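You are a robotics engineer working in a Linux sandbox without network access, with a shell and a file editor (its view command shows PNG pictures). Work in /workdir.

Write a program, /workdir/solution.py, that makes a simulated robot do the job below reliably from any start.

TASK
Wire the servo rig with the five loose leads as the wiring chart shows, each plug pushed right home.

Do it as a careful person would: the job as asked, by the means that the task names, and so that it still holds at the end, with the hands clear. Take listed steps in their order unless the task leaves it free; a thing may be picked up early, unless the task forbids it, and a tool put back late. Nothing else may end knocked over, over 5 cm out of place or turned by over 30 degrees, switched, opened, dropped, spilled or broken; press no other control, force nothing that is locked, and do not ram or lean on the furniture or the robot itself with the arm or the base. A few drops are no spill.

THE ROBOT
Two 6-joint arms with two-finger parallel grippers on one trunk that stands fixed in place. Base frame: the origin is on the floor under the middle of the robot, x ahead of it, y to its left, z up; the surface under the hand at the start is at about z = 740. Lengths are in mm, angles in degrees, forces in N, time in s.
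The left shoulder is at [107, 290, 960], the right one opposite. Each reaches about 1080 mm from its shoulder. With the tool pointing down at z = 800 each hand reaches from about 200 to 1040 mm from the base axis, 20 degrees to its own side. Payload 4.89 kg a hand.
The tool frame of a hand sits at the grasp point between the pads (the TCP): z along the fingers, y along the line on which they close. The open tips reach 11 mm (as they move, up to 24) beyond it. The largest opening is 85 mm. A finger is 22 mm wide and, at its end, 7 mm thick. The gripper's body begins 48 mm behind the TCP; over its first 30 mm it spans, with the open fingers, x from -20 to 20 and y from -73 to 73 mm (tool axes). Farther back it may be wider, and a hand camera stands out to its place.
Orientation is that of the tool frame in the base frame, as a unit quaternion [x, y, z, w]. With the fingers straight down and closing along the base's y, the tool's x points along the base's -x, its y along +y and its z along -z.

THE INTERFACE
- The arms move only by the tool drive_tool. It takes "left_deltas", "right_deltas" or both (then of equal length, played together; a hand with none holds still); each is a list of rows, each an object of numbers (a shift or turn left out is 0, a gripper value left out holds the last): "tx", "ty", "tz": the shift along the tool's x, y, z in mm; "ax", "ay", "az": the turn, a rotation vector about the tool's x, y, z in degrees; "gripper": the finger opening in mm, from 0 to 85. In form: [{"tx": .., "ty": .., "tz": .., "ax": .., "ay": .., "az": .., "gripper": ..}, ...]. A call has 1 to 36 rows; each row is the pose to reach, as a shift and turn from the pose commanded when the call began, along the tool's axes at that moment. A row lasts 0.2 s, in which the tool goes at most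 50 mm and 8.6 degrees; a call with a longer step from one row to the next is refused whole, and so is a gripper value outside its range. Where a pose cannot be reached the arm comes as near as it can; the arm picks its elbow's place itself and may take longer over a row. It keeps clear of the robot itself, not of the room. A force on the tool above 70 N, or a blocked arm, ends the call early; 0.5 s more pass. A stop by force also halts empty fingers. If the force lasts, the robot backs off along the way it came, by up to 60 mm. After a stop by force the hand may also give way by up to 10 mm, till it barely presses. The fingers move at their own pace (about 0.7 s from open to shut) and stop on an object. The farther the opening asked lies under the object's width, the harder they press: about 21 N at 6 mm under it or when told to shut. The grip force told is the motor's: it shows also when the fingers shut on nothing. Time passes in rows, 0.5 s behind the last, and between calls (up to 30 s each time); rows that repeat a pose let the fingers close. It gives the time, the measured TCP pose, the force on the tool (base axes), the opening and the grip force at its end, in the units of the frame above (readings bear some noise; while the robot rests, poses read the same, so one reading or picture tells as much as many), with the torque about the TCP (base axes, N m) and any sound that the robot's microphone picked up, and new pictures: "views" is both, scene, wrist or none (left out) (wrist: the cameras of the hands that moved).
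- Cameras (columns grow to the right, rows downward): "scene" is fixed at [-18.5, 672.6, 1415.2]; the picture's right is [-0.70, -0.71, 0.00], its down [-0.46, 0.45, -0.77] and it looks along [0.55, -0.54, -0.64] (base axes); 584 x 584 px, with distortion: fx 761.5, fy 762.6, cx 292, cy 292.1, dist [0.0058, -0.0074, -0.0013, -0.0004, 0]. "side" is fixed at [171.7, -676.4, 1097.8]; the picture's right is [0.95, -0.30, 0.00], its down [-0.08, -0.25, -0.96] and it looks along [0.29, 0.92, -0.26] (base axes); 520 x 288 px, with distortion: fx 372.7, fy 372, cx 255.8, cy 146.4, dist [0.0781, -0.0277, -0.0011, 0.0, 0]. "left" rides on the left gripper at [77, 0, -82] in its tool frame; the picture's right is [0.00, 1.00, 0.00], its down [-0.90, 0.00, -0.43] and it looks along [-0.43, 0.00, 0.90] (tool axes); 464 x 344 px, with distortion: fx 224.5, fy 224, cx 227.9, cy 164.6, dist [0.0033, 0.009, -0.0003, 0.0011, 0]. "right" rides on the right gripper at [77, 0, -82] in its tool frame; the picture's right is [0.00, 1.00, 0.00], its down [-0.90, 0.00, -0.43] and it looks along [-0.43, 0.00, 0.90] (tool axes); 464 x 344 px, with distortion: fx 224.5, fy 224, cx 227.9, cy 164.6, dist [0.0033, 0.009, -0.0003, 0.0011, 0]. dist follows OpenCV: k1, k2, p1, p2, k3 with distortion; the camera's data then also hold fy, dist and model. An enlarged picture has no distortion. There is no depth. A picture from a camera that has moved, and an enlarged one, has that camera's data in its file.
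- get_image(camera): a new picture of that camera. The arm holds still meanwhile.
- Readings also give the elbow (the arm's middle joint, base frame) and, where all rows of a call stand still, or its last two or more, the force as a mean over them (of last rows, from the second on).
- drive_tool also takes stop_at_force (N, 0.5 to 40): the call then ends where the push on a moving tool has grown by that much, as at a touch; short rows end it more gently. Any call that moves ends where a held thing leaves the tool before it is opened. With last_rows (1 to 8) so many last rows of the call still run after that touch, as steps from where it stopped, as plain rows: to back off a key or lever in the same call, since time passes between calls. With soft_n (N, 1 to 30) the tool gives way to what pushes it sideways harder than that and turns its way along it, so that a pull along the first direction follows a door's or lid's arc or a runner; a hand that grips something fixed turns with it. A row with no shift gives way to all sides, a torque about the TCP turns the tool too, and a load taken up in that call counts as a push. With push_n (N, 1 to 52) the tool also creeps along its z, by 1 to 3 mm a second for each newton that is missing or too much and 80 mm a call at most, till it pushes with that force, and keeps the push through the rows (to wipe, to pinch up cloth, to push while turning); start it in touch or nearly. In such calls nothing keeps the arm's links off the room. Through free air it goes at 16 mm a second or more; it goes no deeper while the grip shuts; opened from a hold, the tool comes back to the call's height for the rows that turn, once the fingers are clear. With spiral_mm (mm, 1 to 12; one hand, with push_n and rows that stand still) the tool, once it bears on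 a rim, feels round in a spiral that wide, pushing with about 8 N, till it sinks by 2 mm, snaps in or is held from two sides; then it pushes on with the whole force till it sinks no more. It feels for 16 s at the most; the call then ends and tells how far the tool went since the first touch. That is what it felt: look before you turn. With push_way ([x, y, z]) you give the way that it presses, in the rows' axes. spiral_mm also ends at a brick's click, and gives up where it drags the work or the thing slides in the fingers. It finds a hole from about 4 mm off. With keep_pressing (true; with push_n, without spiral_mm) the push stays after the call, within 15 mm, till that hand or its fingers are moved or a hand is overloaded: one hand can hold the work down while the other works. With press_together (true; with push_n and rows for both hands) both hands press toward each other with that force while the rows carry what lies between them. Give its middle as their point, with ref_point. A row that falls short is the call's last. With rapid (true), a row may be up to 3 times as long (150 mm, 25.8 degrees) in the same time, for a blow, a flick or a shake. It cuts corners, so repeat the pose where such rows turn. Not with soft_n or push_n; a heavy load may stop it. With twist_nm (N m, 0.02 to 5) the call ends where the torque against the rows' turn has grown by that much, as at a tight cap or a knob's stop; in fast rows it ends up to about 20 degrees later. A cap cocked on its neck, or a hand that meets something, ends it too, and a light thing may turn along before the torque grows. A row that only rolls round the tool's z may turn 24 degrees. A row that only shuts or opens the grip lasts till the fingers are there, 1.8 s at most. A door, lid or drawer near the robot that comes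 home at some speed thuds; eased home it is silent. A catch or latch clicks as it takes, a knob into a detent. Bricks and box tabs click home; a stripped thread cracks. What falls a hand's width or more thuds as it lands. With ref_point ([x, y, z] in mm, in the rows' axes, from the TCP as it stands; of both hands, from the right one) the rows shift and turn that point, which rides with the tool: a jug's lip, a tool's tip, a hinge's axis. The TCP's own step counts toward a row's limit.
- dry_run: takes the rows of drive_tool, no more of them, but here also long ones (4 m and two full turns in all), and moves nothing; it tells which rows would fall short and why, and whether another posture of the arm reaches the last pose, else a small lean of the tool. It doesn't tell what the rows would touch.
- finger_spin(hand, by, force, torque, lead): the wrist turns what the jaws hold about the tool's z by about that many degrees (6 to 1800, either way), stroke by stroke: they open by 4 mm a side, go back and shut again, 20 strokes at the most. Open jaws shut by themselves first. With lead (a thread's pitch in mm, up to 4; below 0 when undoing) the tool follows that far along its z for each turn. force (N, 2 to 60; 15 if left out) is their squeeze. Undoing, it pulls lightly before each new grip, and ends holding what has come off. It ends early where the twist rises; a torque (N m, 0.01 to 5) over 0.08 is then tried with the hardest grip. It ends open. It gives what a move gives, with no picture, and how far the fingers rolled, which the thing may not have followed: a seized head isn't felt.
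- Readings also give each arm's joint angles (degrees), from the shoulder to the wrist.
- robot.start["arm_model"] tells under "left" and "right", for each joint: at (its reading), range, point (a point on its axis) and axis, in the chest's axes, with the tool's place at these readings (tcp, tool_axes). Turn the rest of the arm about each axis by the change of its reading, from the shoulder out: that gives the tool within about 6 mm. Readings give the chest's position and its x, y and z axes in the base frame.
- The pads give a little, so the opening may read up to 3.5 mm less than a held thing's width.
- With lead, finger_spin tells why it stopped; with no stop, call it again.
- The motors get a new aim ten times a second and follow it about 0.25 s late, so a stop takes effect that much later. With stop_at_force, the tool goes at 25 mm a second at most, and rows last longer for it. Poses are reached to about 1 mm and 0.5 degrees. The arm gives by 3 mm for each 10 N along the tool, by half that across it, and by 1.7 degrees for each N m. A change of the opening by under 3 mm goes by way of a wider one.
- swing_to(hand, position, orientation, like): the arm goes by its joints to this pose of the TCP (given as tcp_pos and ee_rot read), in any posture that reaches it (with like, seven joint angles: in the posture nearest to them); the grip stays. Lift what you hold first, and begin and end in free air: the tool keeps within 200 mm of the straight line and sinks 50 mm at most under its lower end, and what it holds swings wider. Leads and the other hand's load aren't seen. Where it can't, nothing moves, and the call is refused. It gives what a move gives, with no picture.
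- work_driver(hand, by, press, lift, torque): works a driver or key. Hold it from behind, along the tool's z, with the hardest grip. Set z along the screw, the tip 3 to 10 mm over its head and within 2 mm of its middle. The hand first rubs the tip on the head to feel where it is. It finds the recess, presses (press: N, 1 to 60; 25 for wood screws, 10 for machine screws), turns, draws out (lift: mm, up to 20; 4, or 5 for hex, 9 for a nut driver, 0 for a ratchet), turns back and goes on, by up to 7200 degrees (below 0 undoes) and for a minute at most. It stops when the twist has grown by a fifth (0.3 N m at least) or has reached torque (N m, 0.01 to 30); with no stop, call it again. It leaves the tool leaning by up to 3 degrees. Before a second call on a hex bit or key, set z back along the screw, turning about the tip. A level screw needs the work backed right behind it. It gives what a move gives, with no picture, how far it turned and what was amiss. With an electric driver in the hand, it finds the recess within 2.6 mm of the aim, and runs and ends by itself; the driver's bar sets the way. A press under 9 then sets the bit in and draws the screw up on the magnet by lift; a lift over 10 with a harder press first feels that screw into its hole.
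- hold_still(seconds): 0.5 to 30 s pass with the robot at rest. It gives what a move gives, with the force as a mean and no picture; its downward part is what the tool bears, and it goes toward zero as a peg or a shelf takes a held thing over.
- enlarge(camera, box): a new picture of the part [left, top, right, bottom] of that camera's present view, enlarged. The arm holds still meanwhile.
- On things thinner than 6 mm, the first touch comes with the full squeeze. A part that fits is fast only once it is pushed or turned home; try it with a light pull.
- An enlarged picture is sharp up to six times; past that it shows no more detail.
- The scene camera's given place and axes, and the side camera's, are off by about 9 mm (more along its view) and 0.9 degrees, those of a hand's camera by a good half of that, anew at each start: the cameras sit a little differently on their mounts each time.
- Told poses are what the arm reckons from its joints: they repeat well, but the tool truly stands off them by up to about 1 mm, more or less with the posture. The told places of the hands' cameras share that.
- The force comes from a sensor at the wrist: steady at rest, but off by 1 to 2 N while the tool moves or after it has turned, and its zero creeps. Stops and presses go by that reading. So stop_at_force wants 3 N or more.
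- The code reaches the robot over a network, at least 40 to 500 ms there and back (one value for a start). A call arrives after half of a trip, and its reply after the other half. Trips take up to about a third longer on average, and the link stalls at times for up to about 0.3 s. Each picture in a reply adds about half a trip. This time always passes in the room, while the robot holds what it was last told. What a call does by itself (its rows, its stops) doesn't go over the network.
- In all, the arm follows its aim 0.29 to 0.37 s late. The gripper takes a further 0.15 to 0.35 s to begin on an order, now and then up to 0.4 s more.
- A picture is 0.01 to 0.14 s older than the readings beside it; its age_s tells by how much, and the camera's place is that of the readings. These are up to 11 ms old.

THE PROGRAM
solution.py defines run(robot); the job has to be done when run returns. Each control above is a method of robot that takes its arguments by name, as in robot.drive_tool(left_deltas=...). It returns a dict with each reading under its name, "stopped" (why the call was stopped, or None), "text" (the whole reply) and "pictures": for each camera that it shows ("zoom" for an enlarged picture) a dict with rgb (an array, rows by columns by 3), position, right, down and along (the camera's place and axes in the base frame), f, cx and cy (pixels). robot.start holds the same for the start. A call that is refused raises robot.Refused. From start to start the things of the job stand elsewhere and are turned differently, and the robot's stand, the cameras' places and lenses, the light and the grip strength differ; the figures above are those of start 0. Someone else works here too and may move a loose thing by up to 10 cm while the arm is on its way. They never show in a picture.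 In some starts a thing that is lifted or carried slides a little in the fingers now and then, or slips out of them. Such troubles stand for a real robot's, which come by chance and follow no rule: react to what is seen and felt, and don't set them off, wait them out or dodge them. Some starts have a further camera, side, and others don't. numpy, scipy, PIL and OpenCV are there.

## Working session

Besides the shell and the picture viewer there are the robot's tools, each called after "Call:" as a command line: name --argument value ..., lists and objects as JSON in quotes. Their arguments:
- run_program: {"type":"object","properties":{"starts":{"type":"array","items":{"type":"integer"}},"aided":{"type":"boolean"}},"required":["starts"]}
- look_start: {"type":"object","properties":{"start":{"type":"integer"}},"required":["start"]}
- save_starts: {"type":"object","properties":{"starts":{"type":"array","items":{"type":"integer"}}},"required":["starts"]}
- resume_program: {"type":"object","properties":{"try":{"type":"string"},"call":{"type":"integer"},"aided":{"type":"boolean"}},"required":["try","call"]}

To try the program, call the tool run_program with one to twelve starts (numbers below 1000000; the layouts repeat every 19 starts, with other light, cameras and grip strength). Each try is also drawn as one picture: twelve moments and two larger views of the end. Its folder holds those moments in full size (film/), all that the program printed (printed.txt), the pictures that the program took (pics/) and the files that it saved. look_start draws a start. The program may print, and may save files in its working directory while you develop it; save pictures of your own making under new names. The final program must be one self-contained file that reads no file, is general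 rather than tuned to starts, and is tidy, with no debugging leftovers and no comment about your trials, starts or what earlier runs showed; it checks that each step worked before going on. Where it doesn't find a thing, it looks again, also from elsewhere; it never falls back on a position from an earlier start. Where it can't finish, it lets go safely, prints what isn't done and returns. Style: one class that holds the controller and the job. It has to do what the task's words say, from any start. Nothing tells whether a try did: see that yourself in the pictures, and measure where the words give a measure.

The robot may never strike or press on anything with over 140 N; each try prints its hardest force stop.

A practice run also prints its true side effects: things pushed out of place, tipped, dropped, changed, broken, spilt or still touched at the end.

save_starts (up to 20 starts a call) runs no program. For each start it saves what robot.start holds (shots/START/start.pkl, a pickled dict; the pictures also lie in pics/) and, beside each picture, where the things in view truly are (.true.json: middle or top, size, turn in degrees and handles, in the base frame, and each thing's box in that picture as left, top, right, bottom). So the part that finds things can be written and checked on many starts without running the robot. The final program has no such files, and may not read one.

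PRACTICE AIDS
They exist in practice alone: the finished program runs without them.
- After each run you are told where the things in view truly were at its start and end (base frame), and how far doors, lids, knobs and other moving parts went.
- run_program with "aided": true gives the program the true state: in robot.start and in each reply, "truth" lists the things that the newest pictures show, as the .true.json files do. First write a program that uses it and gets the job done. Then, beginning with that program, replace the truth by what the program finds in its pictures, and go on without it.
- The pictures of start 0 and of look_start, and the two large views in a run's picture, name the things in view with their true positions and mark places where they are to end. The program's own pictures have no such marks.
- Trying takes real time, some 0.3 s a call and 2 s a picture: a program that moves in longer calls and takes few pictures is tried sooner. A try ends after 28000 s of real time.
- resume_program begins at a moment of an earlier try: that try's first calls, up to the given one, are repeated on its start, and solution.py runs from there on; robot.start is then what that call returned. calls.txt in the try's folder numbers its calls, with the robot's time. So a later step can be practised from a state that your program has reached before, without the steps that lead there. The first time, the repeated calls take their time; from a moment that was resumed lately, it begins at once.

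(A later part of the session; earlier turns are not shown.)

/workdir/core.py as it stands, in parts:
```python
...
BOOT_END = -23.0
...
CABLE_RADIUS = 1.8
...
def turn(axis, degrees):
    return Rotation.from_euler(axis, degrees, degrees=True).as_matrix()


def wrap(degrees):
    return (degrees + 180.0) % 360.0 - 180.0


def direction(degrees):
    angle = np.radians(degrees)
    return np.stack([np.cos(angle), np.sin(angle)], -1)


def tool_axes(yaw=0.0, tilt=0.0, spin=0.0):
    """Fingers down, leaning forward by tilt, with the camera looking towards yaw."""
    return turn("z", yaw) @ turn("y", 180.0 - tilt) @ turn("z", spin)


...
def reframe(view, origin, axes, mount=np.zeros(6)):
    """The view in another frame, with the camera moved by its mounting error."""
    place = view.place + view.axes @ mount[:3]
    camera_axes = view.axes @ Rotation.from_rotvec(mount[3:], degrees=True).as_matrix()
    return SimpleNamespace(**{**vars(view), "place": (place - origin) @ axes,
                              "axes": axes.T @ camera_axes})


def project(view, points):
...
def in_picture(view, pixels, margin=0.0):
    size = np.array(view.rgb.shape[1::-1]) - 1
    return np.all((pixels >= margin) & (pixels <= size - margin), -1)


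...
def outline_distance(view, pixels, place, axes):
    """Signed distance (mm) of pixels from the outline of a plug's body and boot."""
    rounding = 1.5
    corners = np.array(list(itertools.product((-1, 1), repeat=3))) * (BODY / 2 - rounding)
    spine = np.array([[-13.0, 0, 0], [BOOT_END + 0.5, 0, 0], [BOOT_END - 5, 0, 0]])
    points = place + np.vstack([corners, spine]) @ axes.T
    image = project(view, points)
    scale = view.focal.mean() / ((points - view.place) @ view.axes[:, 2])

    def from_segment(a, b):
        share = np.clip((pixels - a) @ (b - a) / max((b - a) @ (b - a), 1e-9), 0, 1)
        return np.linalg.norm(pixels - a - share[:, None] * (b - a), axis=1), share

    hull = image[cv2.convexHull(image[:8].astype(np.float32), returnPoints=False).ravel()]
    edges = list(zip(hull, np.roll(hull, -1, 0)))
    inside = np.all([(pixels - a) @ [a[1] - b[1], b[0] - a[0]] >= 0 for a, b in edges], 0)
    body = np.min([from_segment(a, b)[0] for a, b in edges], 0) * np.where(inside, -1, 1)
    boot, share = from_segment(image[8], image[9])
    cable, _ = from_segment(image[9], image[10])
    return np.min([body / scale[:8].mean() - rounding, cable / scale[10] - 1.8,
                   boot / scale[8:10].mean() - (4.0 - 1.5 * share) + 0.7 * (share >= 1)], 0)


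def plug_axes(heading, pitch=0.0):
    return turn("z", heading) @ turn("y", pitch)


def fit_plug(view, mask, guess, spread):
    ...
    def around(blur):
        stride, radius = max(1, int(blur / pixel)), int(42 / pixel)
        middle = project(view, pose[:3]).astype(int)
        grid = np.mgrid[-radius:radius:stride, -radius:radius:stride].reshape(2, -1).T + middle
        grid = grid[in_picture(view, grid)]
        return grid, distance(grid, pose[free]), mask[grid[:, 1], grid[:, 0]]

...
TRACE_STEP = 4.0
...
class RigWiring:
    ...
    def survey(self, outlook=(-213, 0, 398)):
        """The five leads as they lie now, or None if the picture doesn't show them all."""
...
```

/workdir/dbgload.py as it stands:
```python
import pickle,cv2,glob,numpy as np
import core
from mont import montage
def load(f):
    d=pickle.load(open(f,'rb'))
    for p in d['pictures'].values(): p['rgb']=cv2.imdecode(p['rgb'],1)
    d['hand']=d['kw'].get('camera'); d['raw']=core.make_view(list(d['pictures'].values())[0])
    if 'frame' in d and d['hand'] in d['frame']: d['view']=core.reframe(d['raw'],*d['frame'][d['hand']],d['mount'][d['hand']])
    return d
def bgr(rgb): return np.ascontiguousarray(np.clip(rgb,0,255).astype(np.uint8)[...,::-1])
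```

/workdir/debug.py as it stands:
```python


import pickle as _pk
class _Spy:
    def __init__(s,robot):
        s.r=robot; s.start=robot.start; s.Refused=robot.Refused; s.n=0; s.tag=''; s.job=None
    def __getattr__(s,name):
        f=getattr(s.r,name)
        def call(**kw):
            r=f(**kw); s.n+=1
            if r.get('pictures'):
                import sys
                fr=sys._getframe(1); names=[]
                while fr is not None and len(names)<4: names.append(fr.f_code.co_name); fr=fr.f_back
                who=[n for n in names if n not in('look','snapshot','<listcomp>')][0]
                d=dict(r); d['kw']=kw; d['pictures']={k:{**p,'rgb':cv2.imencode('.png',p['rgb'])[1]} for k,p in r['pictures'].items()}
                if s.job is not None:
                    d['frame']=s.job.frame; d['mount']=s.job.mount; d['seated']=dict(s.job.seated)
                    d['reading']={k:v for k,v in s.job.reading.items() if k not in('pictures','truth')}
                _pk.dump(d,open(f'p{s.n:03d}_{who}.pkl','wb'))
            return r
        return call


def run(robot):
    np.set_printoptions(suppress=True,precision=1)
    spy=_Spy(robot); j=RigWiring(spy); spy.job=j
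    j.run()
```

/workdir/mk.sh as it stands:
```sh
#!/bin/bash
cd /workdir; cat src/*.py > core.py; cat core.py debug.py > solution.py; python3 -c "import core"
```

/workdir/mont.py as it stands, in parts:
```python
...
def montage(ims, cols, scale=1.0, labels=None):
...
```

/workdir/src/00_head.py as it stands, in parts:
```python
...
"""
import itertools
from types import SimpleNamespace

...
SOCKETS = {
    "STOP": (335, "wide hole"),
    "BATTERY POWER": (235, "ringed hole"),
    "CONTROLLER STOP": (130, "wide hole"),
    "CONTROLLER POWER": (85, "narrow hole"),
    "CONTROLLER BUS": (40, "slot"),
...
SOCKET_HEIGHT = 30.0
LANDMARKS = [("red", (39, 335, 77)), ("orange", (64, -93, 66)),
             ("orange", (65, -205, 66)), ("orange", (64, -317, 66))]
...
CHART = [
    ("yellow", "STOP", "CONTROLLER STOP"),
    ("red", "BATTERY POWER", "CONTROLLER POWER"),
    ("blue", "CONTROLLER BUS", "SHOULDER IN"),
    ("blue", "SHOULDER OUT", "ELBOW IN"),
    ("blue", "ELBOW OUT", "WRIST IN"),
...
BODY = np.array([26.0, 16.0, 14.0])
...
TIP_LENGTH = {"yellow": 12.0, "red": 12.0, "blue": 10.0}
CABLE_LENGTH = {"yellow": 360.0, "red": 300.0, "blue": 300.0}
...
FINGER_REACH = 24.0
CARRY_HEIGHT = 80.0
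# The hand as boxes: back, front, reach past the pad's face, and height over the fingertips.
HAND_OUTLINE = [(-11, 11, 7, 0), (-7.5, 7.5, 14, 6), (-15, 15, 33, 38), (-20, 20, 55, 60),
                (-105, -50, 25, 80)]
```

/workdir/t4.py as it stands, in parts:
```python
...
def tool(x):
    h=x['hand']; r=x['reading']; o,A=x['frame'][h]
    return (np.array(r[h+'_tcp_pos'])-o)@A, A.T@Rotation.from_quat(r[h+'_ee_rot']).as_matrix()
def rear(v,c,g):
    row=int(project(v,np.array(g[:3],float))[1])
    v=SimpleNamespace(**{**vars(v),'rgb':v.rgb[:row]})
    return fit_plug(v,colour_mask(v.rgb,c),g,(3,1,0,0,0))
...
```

```bash
cd /workdir; python3 - <<'E'
p='/workdir/src/20_leads.py'; s=open(p).read()
s=s.replace("[BOOT_END - 5, 0, 0]])","[BOOT_END - 20, 0, 0]])")
s=s.replace('''        grid = grid[in_picture(view, grid)]
''','''        cut = project(view, pose[:3] + plug_axes(*pose[3:]) @ [BOOT_END - 5, 0, 0])
        grid = grid[in_picture(view, grid) & ((grid - cut) @ (middle - cut) > 0)]
''')
s=s.replace("cable / scale[10] - 1.8","cable / scale[9] - CABLE_RADIUS")
open(p,'w').write(s)
E
./mk.sh; python3 t4.py runs/008_start1 runs/008_start3; cat > t5.py <<'E'
from dbgload import *
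from core import *
exec(open('t4.py').read().split('for d in sys')[0])
ims=[]
for f,c,g in (('runs/008_start3/p121_wire.pkl','red',[-13,85,30,0,0]),('runs/008_start3/p077_wire.pkl','blue',[-13,-306,30,0,0]),('runs/008_start3/p071_held_view.pkl','blue',None),('runs/008_start3/p093_held_view.pkl','blue',None),('runs/008_start3/p115_held_view.pkl','red',None),('runs/008_start3/p224_held_view.pkl','yellow',None)):
    x=load(f); v=x['view']
    if g is None:
        p,R=tool(x); v=reframe(v,p,R@tool_axes().T); g=[3,0,-19,0,0]
    pose,_=rear(v,c,g)
    H,W=v.rgb.shape[:2]; px=np.mgrid[:W,:H].reshape(2,-1).T
    D=outline_distance(v,px,pose[:3],plug_axes()).reshape(W,H).T
    im=bgr(v.rgb); im[abs(D)<0.1]=(0,255,0); ims.append(im)
cv2.imwrite('v/a.png',montage(ims,3,1.15))
E
python3 t5.py
```

```text
 p045 blu p  0 x  2.1 c1.00 | p050 blu p-18 x  0.7 c0.99 | p067 blu p  0 x  2.9 c1.00 | p072 blu p  0 x  3.2 c1.00 | seated 0 -13.7 1.0
 p088 blu p  0 x  2.2 c1.00 | p094 blu p  0 x  2.4 c1.00 | seated 0 -13.6 1.0
 p110 blu p  0 x  2.8 c0.97 | p115 blu p  0 x  3.0 c0.99 | seated 0 -13.4 1.0
 p130 blu p -1 x  2.7 c0.99 | p136 blu p -1 x  2.6 c0.99 | seated 0 -13.7 1.0
 p152 blu p  0 x  2.1 c1.00 | p158 blu p  0 x  2.8 c1.00 | seated 0 -13.7 1.0
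 p174 blu p  0 x  2.7 c1.00 | p180 blu p  0 x  2.9 c1.00 | seated 0 -13.9 1.0
 p197 red p  0 x  2.1 c0.99 | p203 red p  0 x  2.4 c0.99 | seated 0 -13.4 1.0
 p219 red p  0 x  2.5 c0.99 | p225 red p -2 x  2.0 c1.00 | seated -2 -14.0 1.0
 p240 yel p  0 x  2.3 c1.00 | p246 yel p  0 x  3.1 c1.00 | seated 0 -13.7 1.0
 p044 blu p  0 x  1.9 c1.00 | p050 blu p  0 x  2.5 c1.00 | seated 0 -13.5 1.0
 p065 blu p  0 x  2.5 c1.00 | p071 blu p -1 x  3.1 c1.00 | seated 0 -13.6 1.0
 p087 blu p  0 x  3.0 c1.00 | p093 blu p-17 x  1.2 c0.99 | seated -6 -15.7 1.0
 p110 red p  0 x  2.8 c1.00 | p115 red p  0 x  3.3 c1.00 | seated 0 -13.5 1.0
 p131 red p  0 x  4.9 c1.00 | p137 red p  0 x  5.7 c1.00 | seated -1 -13.5 1.0
 p154 blu p  0 x  3.1 c1.00 | p159 blu p  0 x  3.3 c1.00 | seated 0 -13.4 1.0
 p175 blu p  0 x  2.6 c1.00 | p180 blu p  0 x  2.5 c1.00 | seated 0 -13.5 1.0
 p196 blu p  0 x  2.9 c1.00 | p202 blu p  0 x  3.0 c1.00 | seated 0 -13.3 1.0
 p218 yel p  0 x  1.9 c1.00 | p224 yel p  0 x  2.7 c1.00 | seated 0 -13.6 1.0
 p239 yel p  0 x  1.5 c0.68 | p245 yel p  0 x  2.5 c0.99 | seated 0 -13.6 1.0Traceback (most recent call last):
  File "/workdir/t5.py", line 11, in <module>
    D=outline_distance(v,px,pose[:3],plug_axes()).reshape(W,H).T
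                                     ~~~~~~~~~^^
TypeError: plug_axes() missing 1 required positional argument: 'heading'
```

View /workdir/v/a.png

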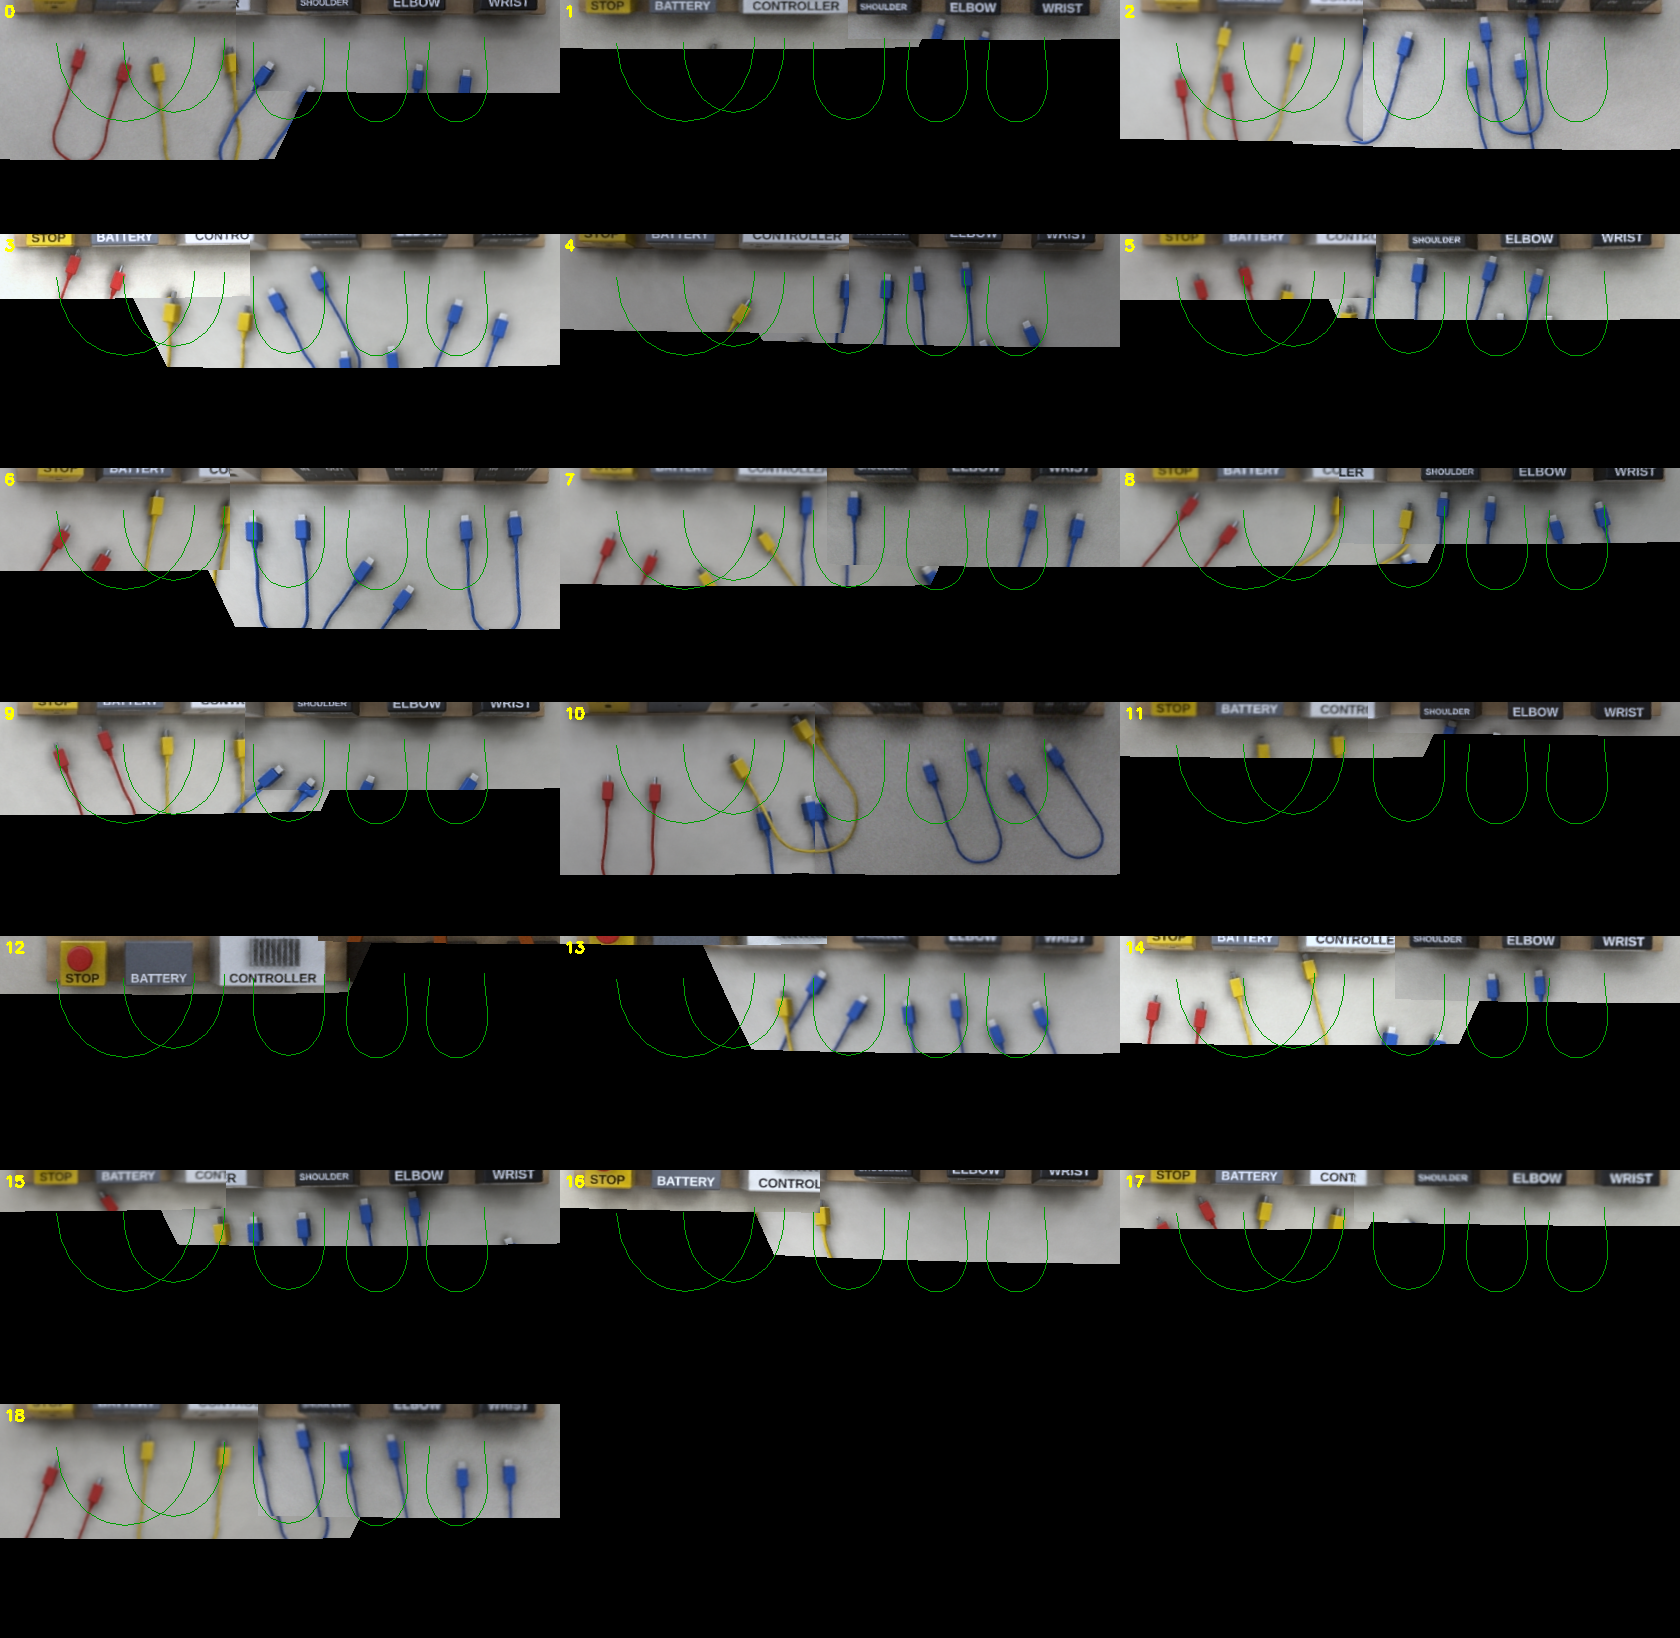

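```bash
cd /workdir; cat > src/30_plan.py <<'E'


# ---------------------------------------------------------------- room for the hand

def home_pose(socket):
    return np.array([-BODY[0] / 2, SOCKETS[socket][0], SOCKET_HEIGHT, 0.0, 0.0])


def home_boot(socket):
    return home_pose(socket)[:2] + [BOOT_END, 0]


def changed(thing, **changes):
    return SimpleNamespace(**{**vars(thing), **changes})


def bearing(vectors):
    return np.degrees(np.arctan2(vectors[..., 1], vectors[..., 0]))


def distances(points, others):
    """Level distances from each of some points to each of some others."""
    return np.linalg.norm(points[:, None, :2] - others[None, :, :2], axis=2)


def cable_heights(ends, count):
    """How high two plugs hold up the points of the cable between them."""
    reach = np.arange(count) * TRACE_STEP
    height = np.full(count, CABLE_RADIUS)
    for end, distance in zip(ends, (reach, reach[::-1])):
        rise = end.pose[2] - CABLE_RADIUS
        share = np.minimum(distance / (45.0 * rise ** 0.25), 1)
        height += rise * (1 - share) ** 3 * (1 + 3 * share)
    return height


def cable_points(top, lead):
    """A traced cable's points in space."""
    height = cable_heights(lead.ends, len(lead.course))
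    share = (top.place[2] - height) / (top.place[2] - top.z)
    return np.c_[top.place[:2] + (lead.course - top.place[:2]) * share[:, None], height]


def from_end(lead, end):
    """The same lead, told from this end on."""
    return lead if end == 0 else changed(lead, ends=lead.ends[::-1], points=lead.points[::-1])


def plug_tops(plug):
    """Points (x, y, top) that cover a plug from its boot to its tip."""
    tip = BODY[0] / 2 + TIP_LENGTH[plug.colour]
    body = [(x, y, 7.0) for x in np.linspace(-11.2, 11.2, 7) for y in (-6.2, -2, 2, 6.2)]
    ends = [(x, y, 4.0) for x in (-21, -16, 16, tip - 3) for y in (-2.2, 2.2)]
    return plug.pose[:3] + np.array(body + ends) @ plug_axes(plug.pose[3]).T


def lead_tops(lead):
    return np.vstack([lead.points + [0, 0, CABLE_RADIUS]] + [plug_tops(end) for end in lead.ends])


def rig_tops():
    face = [(1.8, y, 58.0) for y in np.arange(-380.0, 380.0, 4)]
    board = [(-0.2, y, 8.0) for y in np.arange(-400.0, 400.0, 4)]
    button = np.c_[LANDMARKS[0][1][:2] + 18 * direction(np.arange(0, 360, 20.0)), np.full(18, 84)]
    return np.vstack([face, board, button])


def draped_tops(other, lead):
    """The tops of another lead, with its cable raised wherever it may lie across this one."""
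    below, tops, count = lead_tops(lead), lead_tops(other), len(other.points)
    below = below[below[:, 2] < 16]
    humps = np.where(distances(other.points, below) < 2.9, below[:, 2], 0).max(1) + 2 * CABLE_RADIUS
    apart = abs(np.arange(count)[:, None] - np.arange(count)) * TRACE_STEP
    tops[:count, 2] = np.maximum(tops[:count, 2], (humps - 0.2 * apart).max(1))
    return tops


def own_tops(lead):
    """What the hand may meet at a lead's first plug, apart from other leads."""
    return np.vstack([rig_tops(), lead.points[6:] + [0, 0, CABLE_RADIUS], plug_tops(lead.ends[1])])


def clearance(tops, grip):
    """How far the open hand stays from the points that reach up to its parts."""
    local = (tops[:, :2] - grip.place[:2]) @ turn("z", grip.heading)[:2, :2]
    least = 100.0
    for back, front, side, bottom in HAND_OUTLINE:
        tall = local[tops[:, 2] > grip.place[2] + bottom - 0.5]
        beyond = np.c_[np.maximum(back - tall[:, 0], tall[:, 0] - front),
                       abs(tall[:, 1]) - side - grip.opening / 2]
        gaps = np.linalg.norm(np.maximum(beyond, 0), axis=1) + np.minimum(beyond.max(1), 0)
        least = min(least, gaps.min(initial=np.inf) - CABLE_RADIUS)
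    return least


def trouble(room, doubt):
    """From 0 with ample room to BLOCKED with none, where places are known to within doubt."""
    return BLOCKED * np.exp(-max(room + 1, 0) / doubt)


def body_grip(pose, back=3.0, lift=2.0, opening=24.0):
    """A grip this far behind a plug's middle, with the fingertips this far over its underside."""
    place = np.r_[pose[:2] - back * direction(pose[3]), pose[2] - BODY[2] / 2 + lift]
    return SimpleNamespace(place=place, heading=pose[3], back=back, lift=lift, opening=opening)


def best_grip(tops, pose, doubt=2.0):
    """The grip on a plug's body that is firmest and has most room, with its cost."""
    best = SimpleNamespace(cost=np.inf)
    tops = tops[np.linalg.norm(tops[:, :2] - pose[:2], axis=1) < 130]
    for back, lift, opening in itertools.product((3, 5.5, 8), (2.0, 5.2), (28, 22)):
        cost = 0.2 * (back - 3) + 0.3 * (lift - 2) + 0.1 * (28 - opening)
        if cost < best.cost:
            grip = body_grip(pose, back, lift, opening)
            grip.cost = cost + trouble(clearance(tops, grip), doubt)
            best = min(best, grip, key=lambda choice: choice.cost)
    return best


def snags(lead, other):
    """For each point of a lead, the trouble if it passes there under another that is plugged in.

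    The other would then be hooked, and the lead has to be long enough for the way round it.
    """
    crossing = distances(lead.points, other.points).min(1) < 2.9
    crossing[int(0.6 * len(crossing)):] = False
    way = distances(lead.points, np.array([home_boot(end.goal) for end in lead.ends])).sum(1)
    tight = np.clip(1 + (way - CABLE_LENGTH[lead.colour]) / 60, 0, 1)
    held = sum(end.socket is not None for end in other.ends)
    return crossing * (0.5 + BLOCKED * tight * (0.15, 0.5, 1.0)[held])


# ---------------------------------------------------------------- the order of the work

def assign_sockets(leads):
    """Give every plug its socket, so that the leads move least and need not cross themselves."""
    def way(plug, socket):
        if plug.socket is not None:
            return 0.0 if plug.socket == socket else 1e4
        return np.linalg.norm(plug.pose[:2] - home_pose(socket)[:2]) ** 2 / 100

    def best_way(lead, left, right):
        natural = (left, right) if lead.turn > 0 else (right, left)
        return min((extra + sum(map(way, lead.ends, sockets)), sockets)
                   for extra, sockets in ((0, natural), (1500, natural[::-1])))

    for colour in TIP_LENGTH:
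        group = [lead for lead in leads if lead.colour == colour]
        rows = [row[1:] for row in CHART if row[0] == colour]
        choices = [[best_way(lead, *row) for lead, row in zip(group, order)]
                   for order in itertools.permutations(rows)]
        for lead, (_, sockets) in zip(group, min(choices, key=lambda c: sum(w for w, _ in c))):
            for end, socket in zip(lead.ends, sockets):
                end.goal = socket


def resample(points, count):
    where = np.linspace(0, len(points) - 1, count)
    return np.stack([np.interp(where, np.arange(len(points)), axis) for axis in points.T], -1)


MODEL = [0.5, 10.0, 12.0, 60.0]


def plugged_in(lead):
    """How a lead will lie with its first plug in: the cable a spring, the other plug dragging."""
    plug, partner = lead.ends
    pieces = 15
    lengths = np.r_[np.full(pieces, CABLE_LENGTH[lead.colour] / pieces), -BOOT_END]
    now = bearing(np.diff(resample(lead.points, pieces + 1), axis=0))
    now = np.unwrap(np.r_[wrap(plug.pose[3]) + 180, now, partner.pose[3]], period=360)
    memory, bend, slide, swivel = MODEL
    if partner.socket:
        slide, swivel = 0.5, 1.0

    def course(headings):
        steps = np.vstack([[0, 0], lengths[:, None] * direction(headings)])
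        return home_boot(plug.goal) + np.cumsum(steps, 0)

    def strain(headings):
        return np.r_[(np.diff(headings, prepend=180) - memory * np.diff(now)) / bend,
                     (course(headings)[-1] - partner.pose[:2]) / slide,
                     (headings[-1] - now[-1]) / swivel]

    headings = least_squares(strain, now[1:], method="lm", ftol=1e-4).x
    nodes = course(headings)
    ends = [changed(plug, pose=home_pose(plug.goal), socket=plug.goal),
            changed(partner, pose=np.r_[nodes[-1], partner.pose[2], wrap(headings[-1]), 0])]
    points = resample(nodes[:-1], len(lead.points))
    return changed(lead, ends=ends, points=np.c_[points, cable_heights(ends, len(points))])


def rank_steps(leads):
    """The loose plugs as (lead, end), ranked by the trouble of the best order that begins there.

    A lead's stage is the set of its ends that will have been plugged in from now on.
    """
    @functools.cache
    def shape(index, stage):
        if not stage:
            return leads[index]
        end = max(stage)
        return from_end(plugged_in(from_end(shape(index, stage - {end}), end)), end)

    @functools.cache
    def alone(index, stage, end):
        lead = from_end(shape(index, stage), end)
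        plug, partner = lead.ends
        dragged = shape(index, stage | {end}).ends[1 - end].pose[:2] - partner.pose[:2]
        return (best_grip(own_tops(lead), plug.pose, 8.0 if stage else 2.0).cost
                + np.linalg.norm(dragged) / 40 + trouble(WRIST_RANGE - abs(wrap(plug.pose[3])), 15))

    @functools.cache
    def beside(index, stage, end, other_index, other_stage):
        lead, other = from_end(shape(index, stage), end), shape(other_index, other_stage)
        doubt = 2.0 + 7.0 * bool(stage) + 5.0 * bool(other_stage)
        return (best_grip(draped_tops(other, lead), lead.ends[0].pose, doubt).cost
                + snags(lead, other).max())

    def steps(stages):
        for index, stage in enumerate(stages):
            for end in (0, 1):
                if end not in stage and leads[index].ends[end].socket is None:
                    after = stages[:index] + (stage | {end},) + stages[index + 1:]
                    begun = sum(sum(plug.socket is None for plug in shape(*pair).ends) == 1
                                for pair in enumerate(after))
                    cost = alone(index, stage, end) + 0.3 * begun + sum(
                        beside(index, stage, end, *pair)
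                        for pair in enumerate(stages) if pair[0] != index)
                    yield cost + 0.95 * least(after), index, end

    @functools.cache
    def least(stages):
        return min((cost for cost, _, _ in steps(stages)), default=0.0)

    ranked = sorted(steps((frozenset(),) * len(leads)))
    print("  ranked", [(round(c, 1), leads[i].ends[e].goal) for c, i, e in ranked[:3]])
    return [(leads[index], end) for _, index, end in ranked]


# ---------------------------------------------------------------- freeing a plug

def spot_cost(lead, others, pose):
    """How bad a place this is to lay down a lead's first plug."""
    plug, partner = lead.ends
    span = np.linalg.norm(pose[:2] - partner.pose[:2]) / CABLE_LENGTH[lead.colour]
    tops = np.vstack([rig_tops(), plug_tops(partner)] + [lead_tops(other) for other in others])
    margin = min(pose[0] + 260, 430 - abs(pose[1]))
    return (trouble(clearance(tops, body_grip(pose, opening=28)), 12) + 3 * trouble(margin, 15)
            + trouble(WRIST_RANGE - abs(wrap(pose[3])), 25) + 25 * max(0, 0.3 - span)
            + 40 * max(0, span - 0.75) + np.linalg.norm(pose[:2] - home_boot(plug.goal)) / 150)


def free_spot(lead, others):
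    """A pose on the table with room round it for a lead's first plug."""
    plug, partner = lead.ends
    side = np.sign(SOCKETS[plug.goal][0] - SOCKETS[partner.goal][0])
    poses = [np.array([x, y, BODY[2] / 2, side * min(45, 0.3 * abs(y - partner.pose[1])), 0])
             for x in range(-70, -230, -25) for y in SOCKETS[plug.goal][0] + np.arange(-120, 121, 15)
             if side * (y - partner.pose[1]) > 0]
    if plug.socket is None or not poses:
        poses.append(np.r_[min(plug.pose[0], -40), plug.pose[1], BODY[2] / 2, plug.pose[3:]])
    return min(poses, key=lambda pose: spot_cost(lead, others, pose))


def cable_grip(lead, others):
    """A grip on a lead's cable, near its first plug but behind what snags it, or None."""
    points, best = lead.points, None
    fixed = np.vstack([rig_tops()] + [plug_tops(end) for end in lead.ends]
                      + [draped_tops(other, lead) for other in others])
    snag = np.max([snags(lead, other) for other in others], 0)
    for k in range(4, int(0.6 * len(points))):
        far = abs(np.arange(len(points)) - k) > 7
        heading = bearing(points[k - 3] - points[k + 3])
        grip = SimpleNamespace(place=np.r_[points[k, :2], 0.0], opening=16.0, index=k,
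                               heading=heading if abs(heading) < 110 else wrap(heading + 180))
        room = clearance(np.vstack([fixed, points[far] + [0, 0, CABLE_RADIUS]]), grip)
        grip.cost = k * TRACE_STEP / 30 + trouble(room, 3) + snag[k:].max()
        if room > 0 and (best is None or grip.cost < best.cost):
            best = grip
    return best


def plan_pull(lead, others, grip):
    """Where to draw a gripped cable so that its plug trails out to a free spot: place and turn."""
    plug = lead.ends[0]
    start, tail = grip.place[:2], np.linalg.norm(plug.pose[:2] - grip.place[:2])
    along = bearing(lead.points[grip.index - 3] - lead.points[grip.index + 3])
    tops = np.vstack([rig_tops()] + [lead_tops(other) for other in others])
    options = []
    for length, swerve in itertools.product(range(40, 161, 15), range(-75, 76, 15)):
        place = start - length * direction(along + swerve)
        heading = bearing(plug.pose[:2] - place)
        pose = np.r_[place + tail * direction(heading), BODY[2] / 2, heading, 0]
        rotation = wrap(heading - along)
        way = [changed(grip, place=np.r_[start + share * (place - start), PULL_HEIGHT], opening=4,
                       heading=grip.heading + share * rotation) for share in (0.25, 0.5, 0.75, 1)]
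        crossed = distances(np.linspace(place, pose[:2], 30), tops).min() < 3
        cost = (spot_cost(lead, others, pose) + length / 80 + abs(swerve) / 60 + 4 * crossed
                + trouble(min(clearance(tops, passing) for passing in way), 3)
                + 3 * trouble(place[0] + 300, 15)
                + BLOCKED * (abs(grip.heading + rotation) > WRIST_RANGE))
        options.append((cost, place, rotation))
    return min(options, key=lambda option: option[0])[1:]
E
python3 - <<'E'
p='/workdir/src/00_head.py'; s=open(p).read()
s=s.replace("import itertools\n","import functools\nimport itertools\n")
s=s.replace('''CARRY_HEIGHT = 80.0
''','''CARRY_HEIGHT = 80.0
PULL_HEIGHT = 17.0
WRIST_RANGE = 135.0
''')
s+='''
# The planner's cost of a plug that cannot be gripped where it lies.
BLOCKED = 10.0
'''
open(p,'w').write(s)
E
./mk.sh
cat > cache.py <<'E'
"""cache the traced leads of all surveys of some runs"""
from dbgload import *
from core import *
import sys,os
class Fake(RigWiring):
    def __init__(s,ds): s.ds=list(ds); s.hand=ds[0]['hand']; s.seated=dict(ds[0].get('seated',{}))
    def move(s,*a,**k): pass
    def look(s,h,box): return s.ds.pop(0)['view']
def surveys(d):
    fs=sorted(glob.glob(d+'/p*_survey.pkl')); return list(zip(fs[::2],fs[1::2]))
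if __name__=='__main__':
  for d in sys.argv[1:]:
    out=[]
    for pr in surveys(d)[:10]:
        out.append(Fake([load(f) for f in pr]).survey())
    pickle.dump(out,open(d+'/leads.cache','wb'))
E
(python3 cache.py runs/008_start1 & python3 cache.py runs/008_start3; wait)
cat > fitm.py <<'E'
from dbgload import *
import core; from core import *
import sys
np.set_printoptions(suppress=True,precision=1)
cases=[]
for d in sys.argv[1:]:
    S=pickle.load(open(d+'/leads.cache','rb'))
    for A,B in zip(S,S[1:]):
        if not A or not B: continue
        sa={e.socket for l in A for e in l.ends}; new=[(l,k) for l in B for k,e in enumerate(l.ends) if e.socket not in sa]
        if len(new)!=1: continue
        lb=from_end(*new[0]); g=lb.ends[0].socket
        c=[from_end(l,k) for l in A for k,e in enumerate(l.ends) if e.goal==g]
        cases.append((c[0],lb))
def err(v,show=False):
    core.MODEL[:]=v; E=[]
    for a,b in cases:
        p=plugged_in(a); e=distances(resample(b.points,30),p.points).min(1)
        dp=p.ends[1].pose-b.ends[1].pose
        E.append(np.sqrt((e**2).mean()+0.5*(dp[:2]**2).sum()+0.05*wrap(dp[3])**2))
        if show: print(a.ends[0].goal,'cable',round(e.max()),'partner moved',(b.ends[1].pose-a.ends[1].pose)[[0,1,3]],'err',dp[[0,1,3]])
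    return np.mean(E)
from scipy.optimize import minimize
print(len(cases),err([0.5,10,12,60]))
r=minimize(lambda x:err([x[0],10,np.exp(x[1]),np.exp(x[2])]),[0.5,np.log(12),np.log(60)],method='Nelder-Mead',options=dict(maxfev=120))
v=[r.x[0],10,*np.exp(r.x[1:])]; print(v,err(v,True))
E
python3 fitm.py runs/008_start1 runs/008_start3
```

```text
17 14.902002515906801
SHOULDER IN cable 7 partner moved [ 3.1  4.1 10.3] err [2.8 5.4 3.8]
CONTROLLER BUS cable 7 partner moved [0. 0. 0.] err [ 0.   0.  -0.1]
WRIST IN cable 22 partner moved [-26.8 -51.8  33.2] err [14.5 13.7  2.7]
ELBOW OUT cable 13 partner moved [0. 0. 0.] err [ 0. -0.  0.]
ELBOW IN cable 7 partner moved [22.1 24.1 51.9] err [-2.5 -2.   4.3]
SHOULDER OUT cable 8 partner moved [0. 0. 0.] err [ 0.   0.  -0.1]
CONTROLLER POWER cable 10 partner moved [ 10.5 -24.   66.1] err [ 2.3 -6.7 -4.9]
BATTERY POWER cable 9 partner moved [0. 0. 0.] err [-0.  0. -0.]
ELBOW OUT cable 7 partner moved [  4.9  -3.7 -27.6] err [ 7.3 -6.8 -4. ]
WRIST IN cable 12 partner moved [0. 0. 0.] err [0.  0.  0.1]
ELBOW IN cable 5 partner moved [11.1 16.6 65.4] err [ 1.3 -2.3 -0.8]
CONTROLLER POWER cable 5 partner moved [-16.7 -36.9  62.7] err [ 8.5  5.3 -2. ]
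BATTERY POWER cable 8 partner moved [0. 0. 0.] err [-0.  0. -0.]
SHOULDER OUT cable 11 partner moved [0. 0. 0.] err [ 0.  -0.  -0.1]
CONTROLLER BUS cable 3 partner moved [  4.1   3.2 -36.4] err [ 4.2 -2.  -4.4]
SHOULDER IN cable 10 partner moved [0. 0. 0.] err [ 0.  -0.   0.1]
STOP cable 65 partner moved [ 35.  -32.7 -62.2] err [-32.3  60.3  11.4]
[np.float64(0.9855361797292612), 10, np.float64(19.61158839736778), np.float64(43.719823124305336)] 9.10271788803073
```

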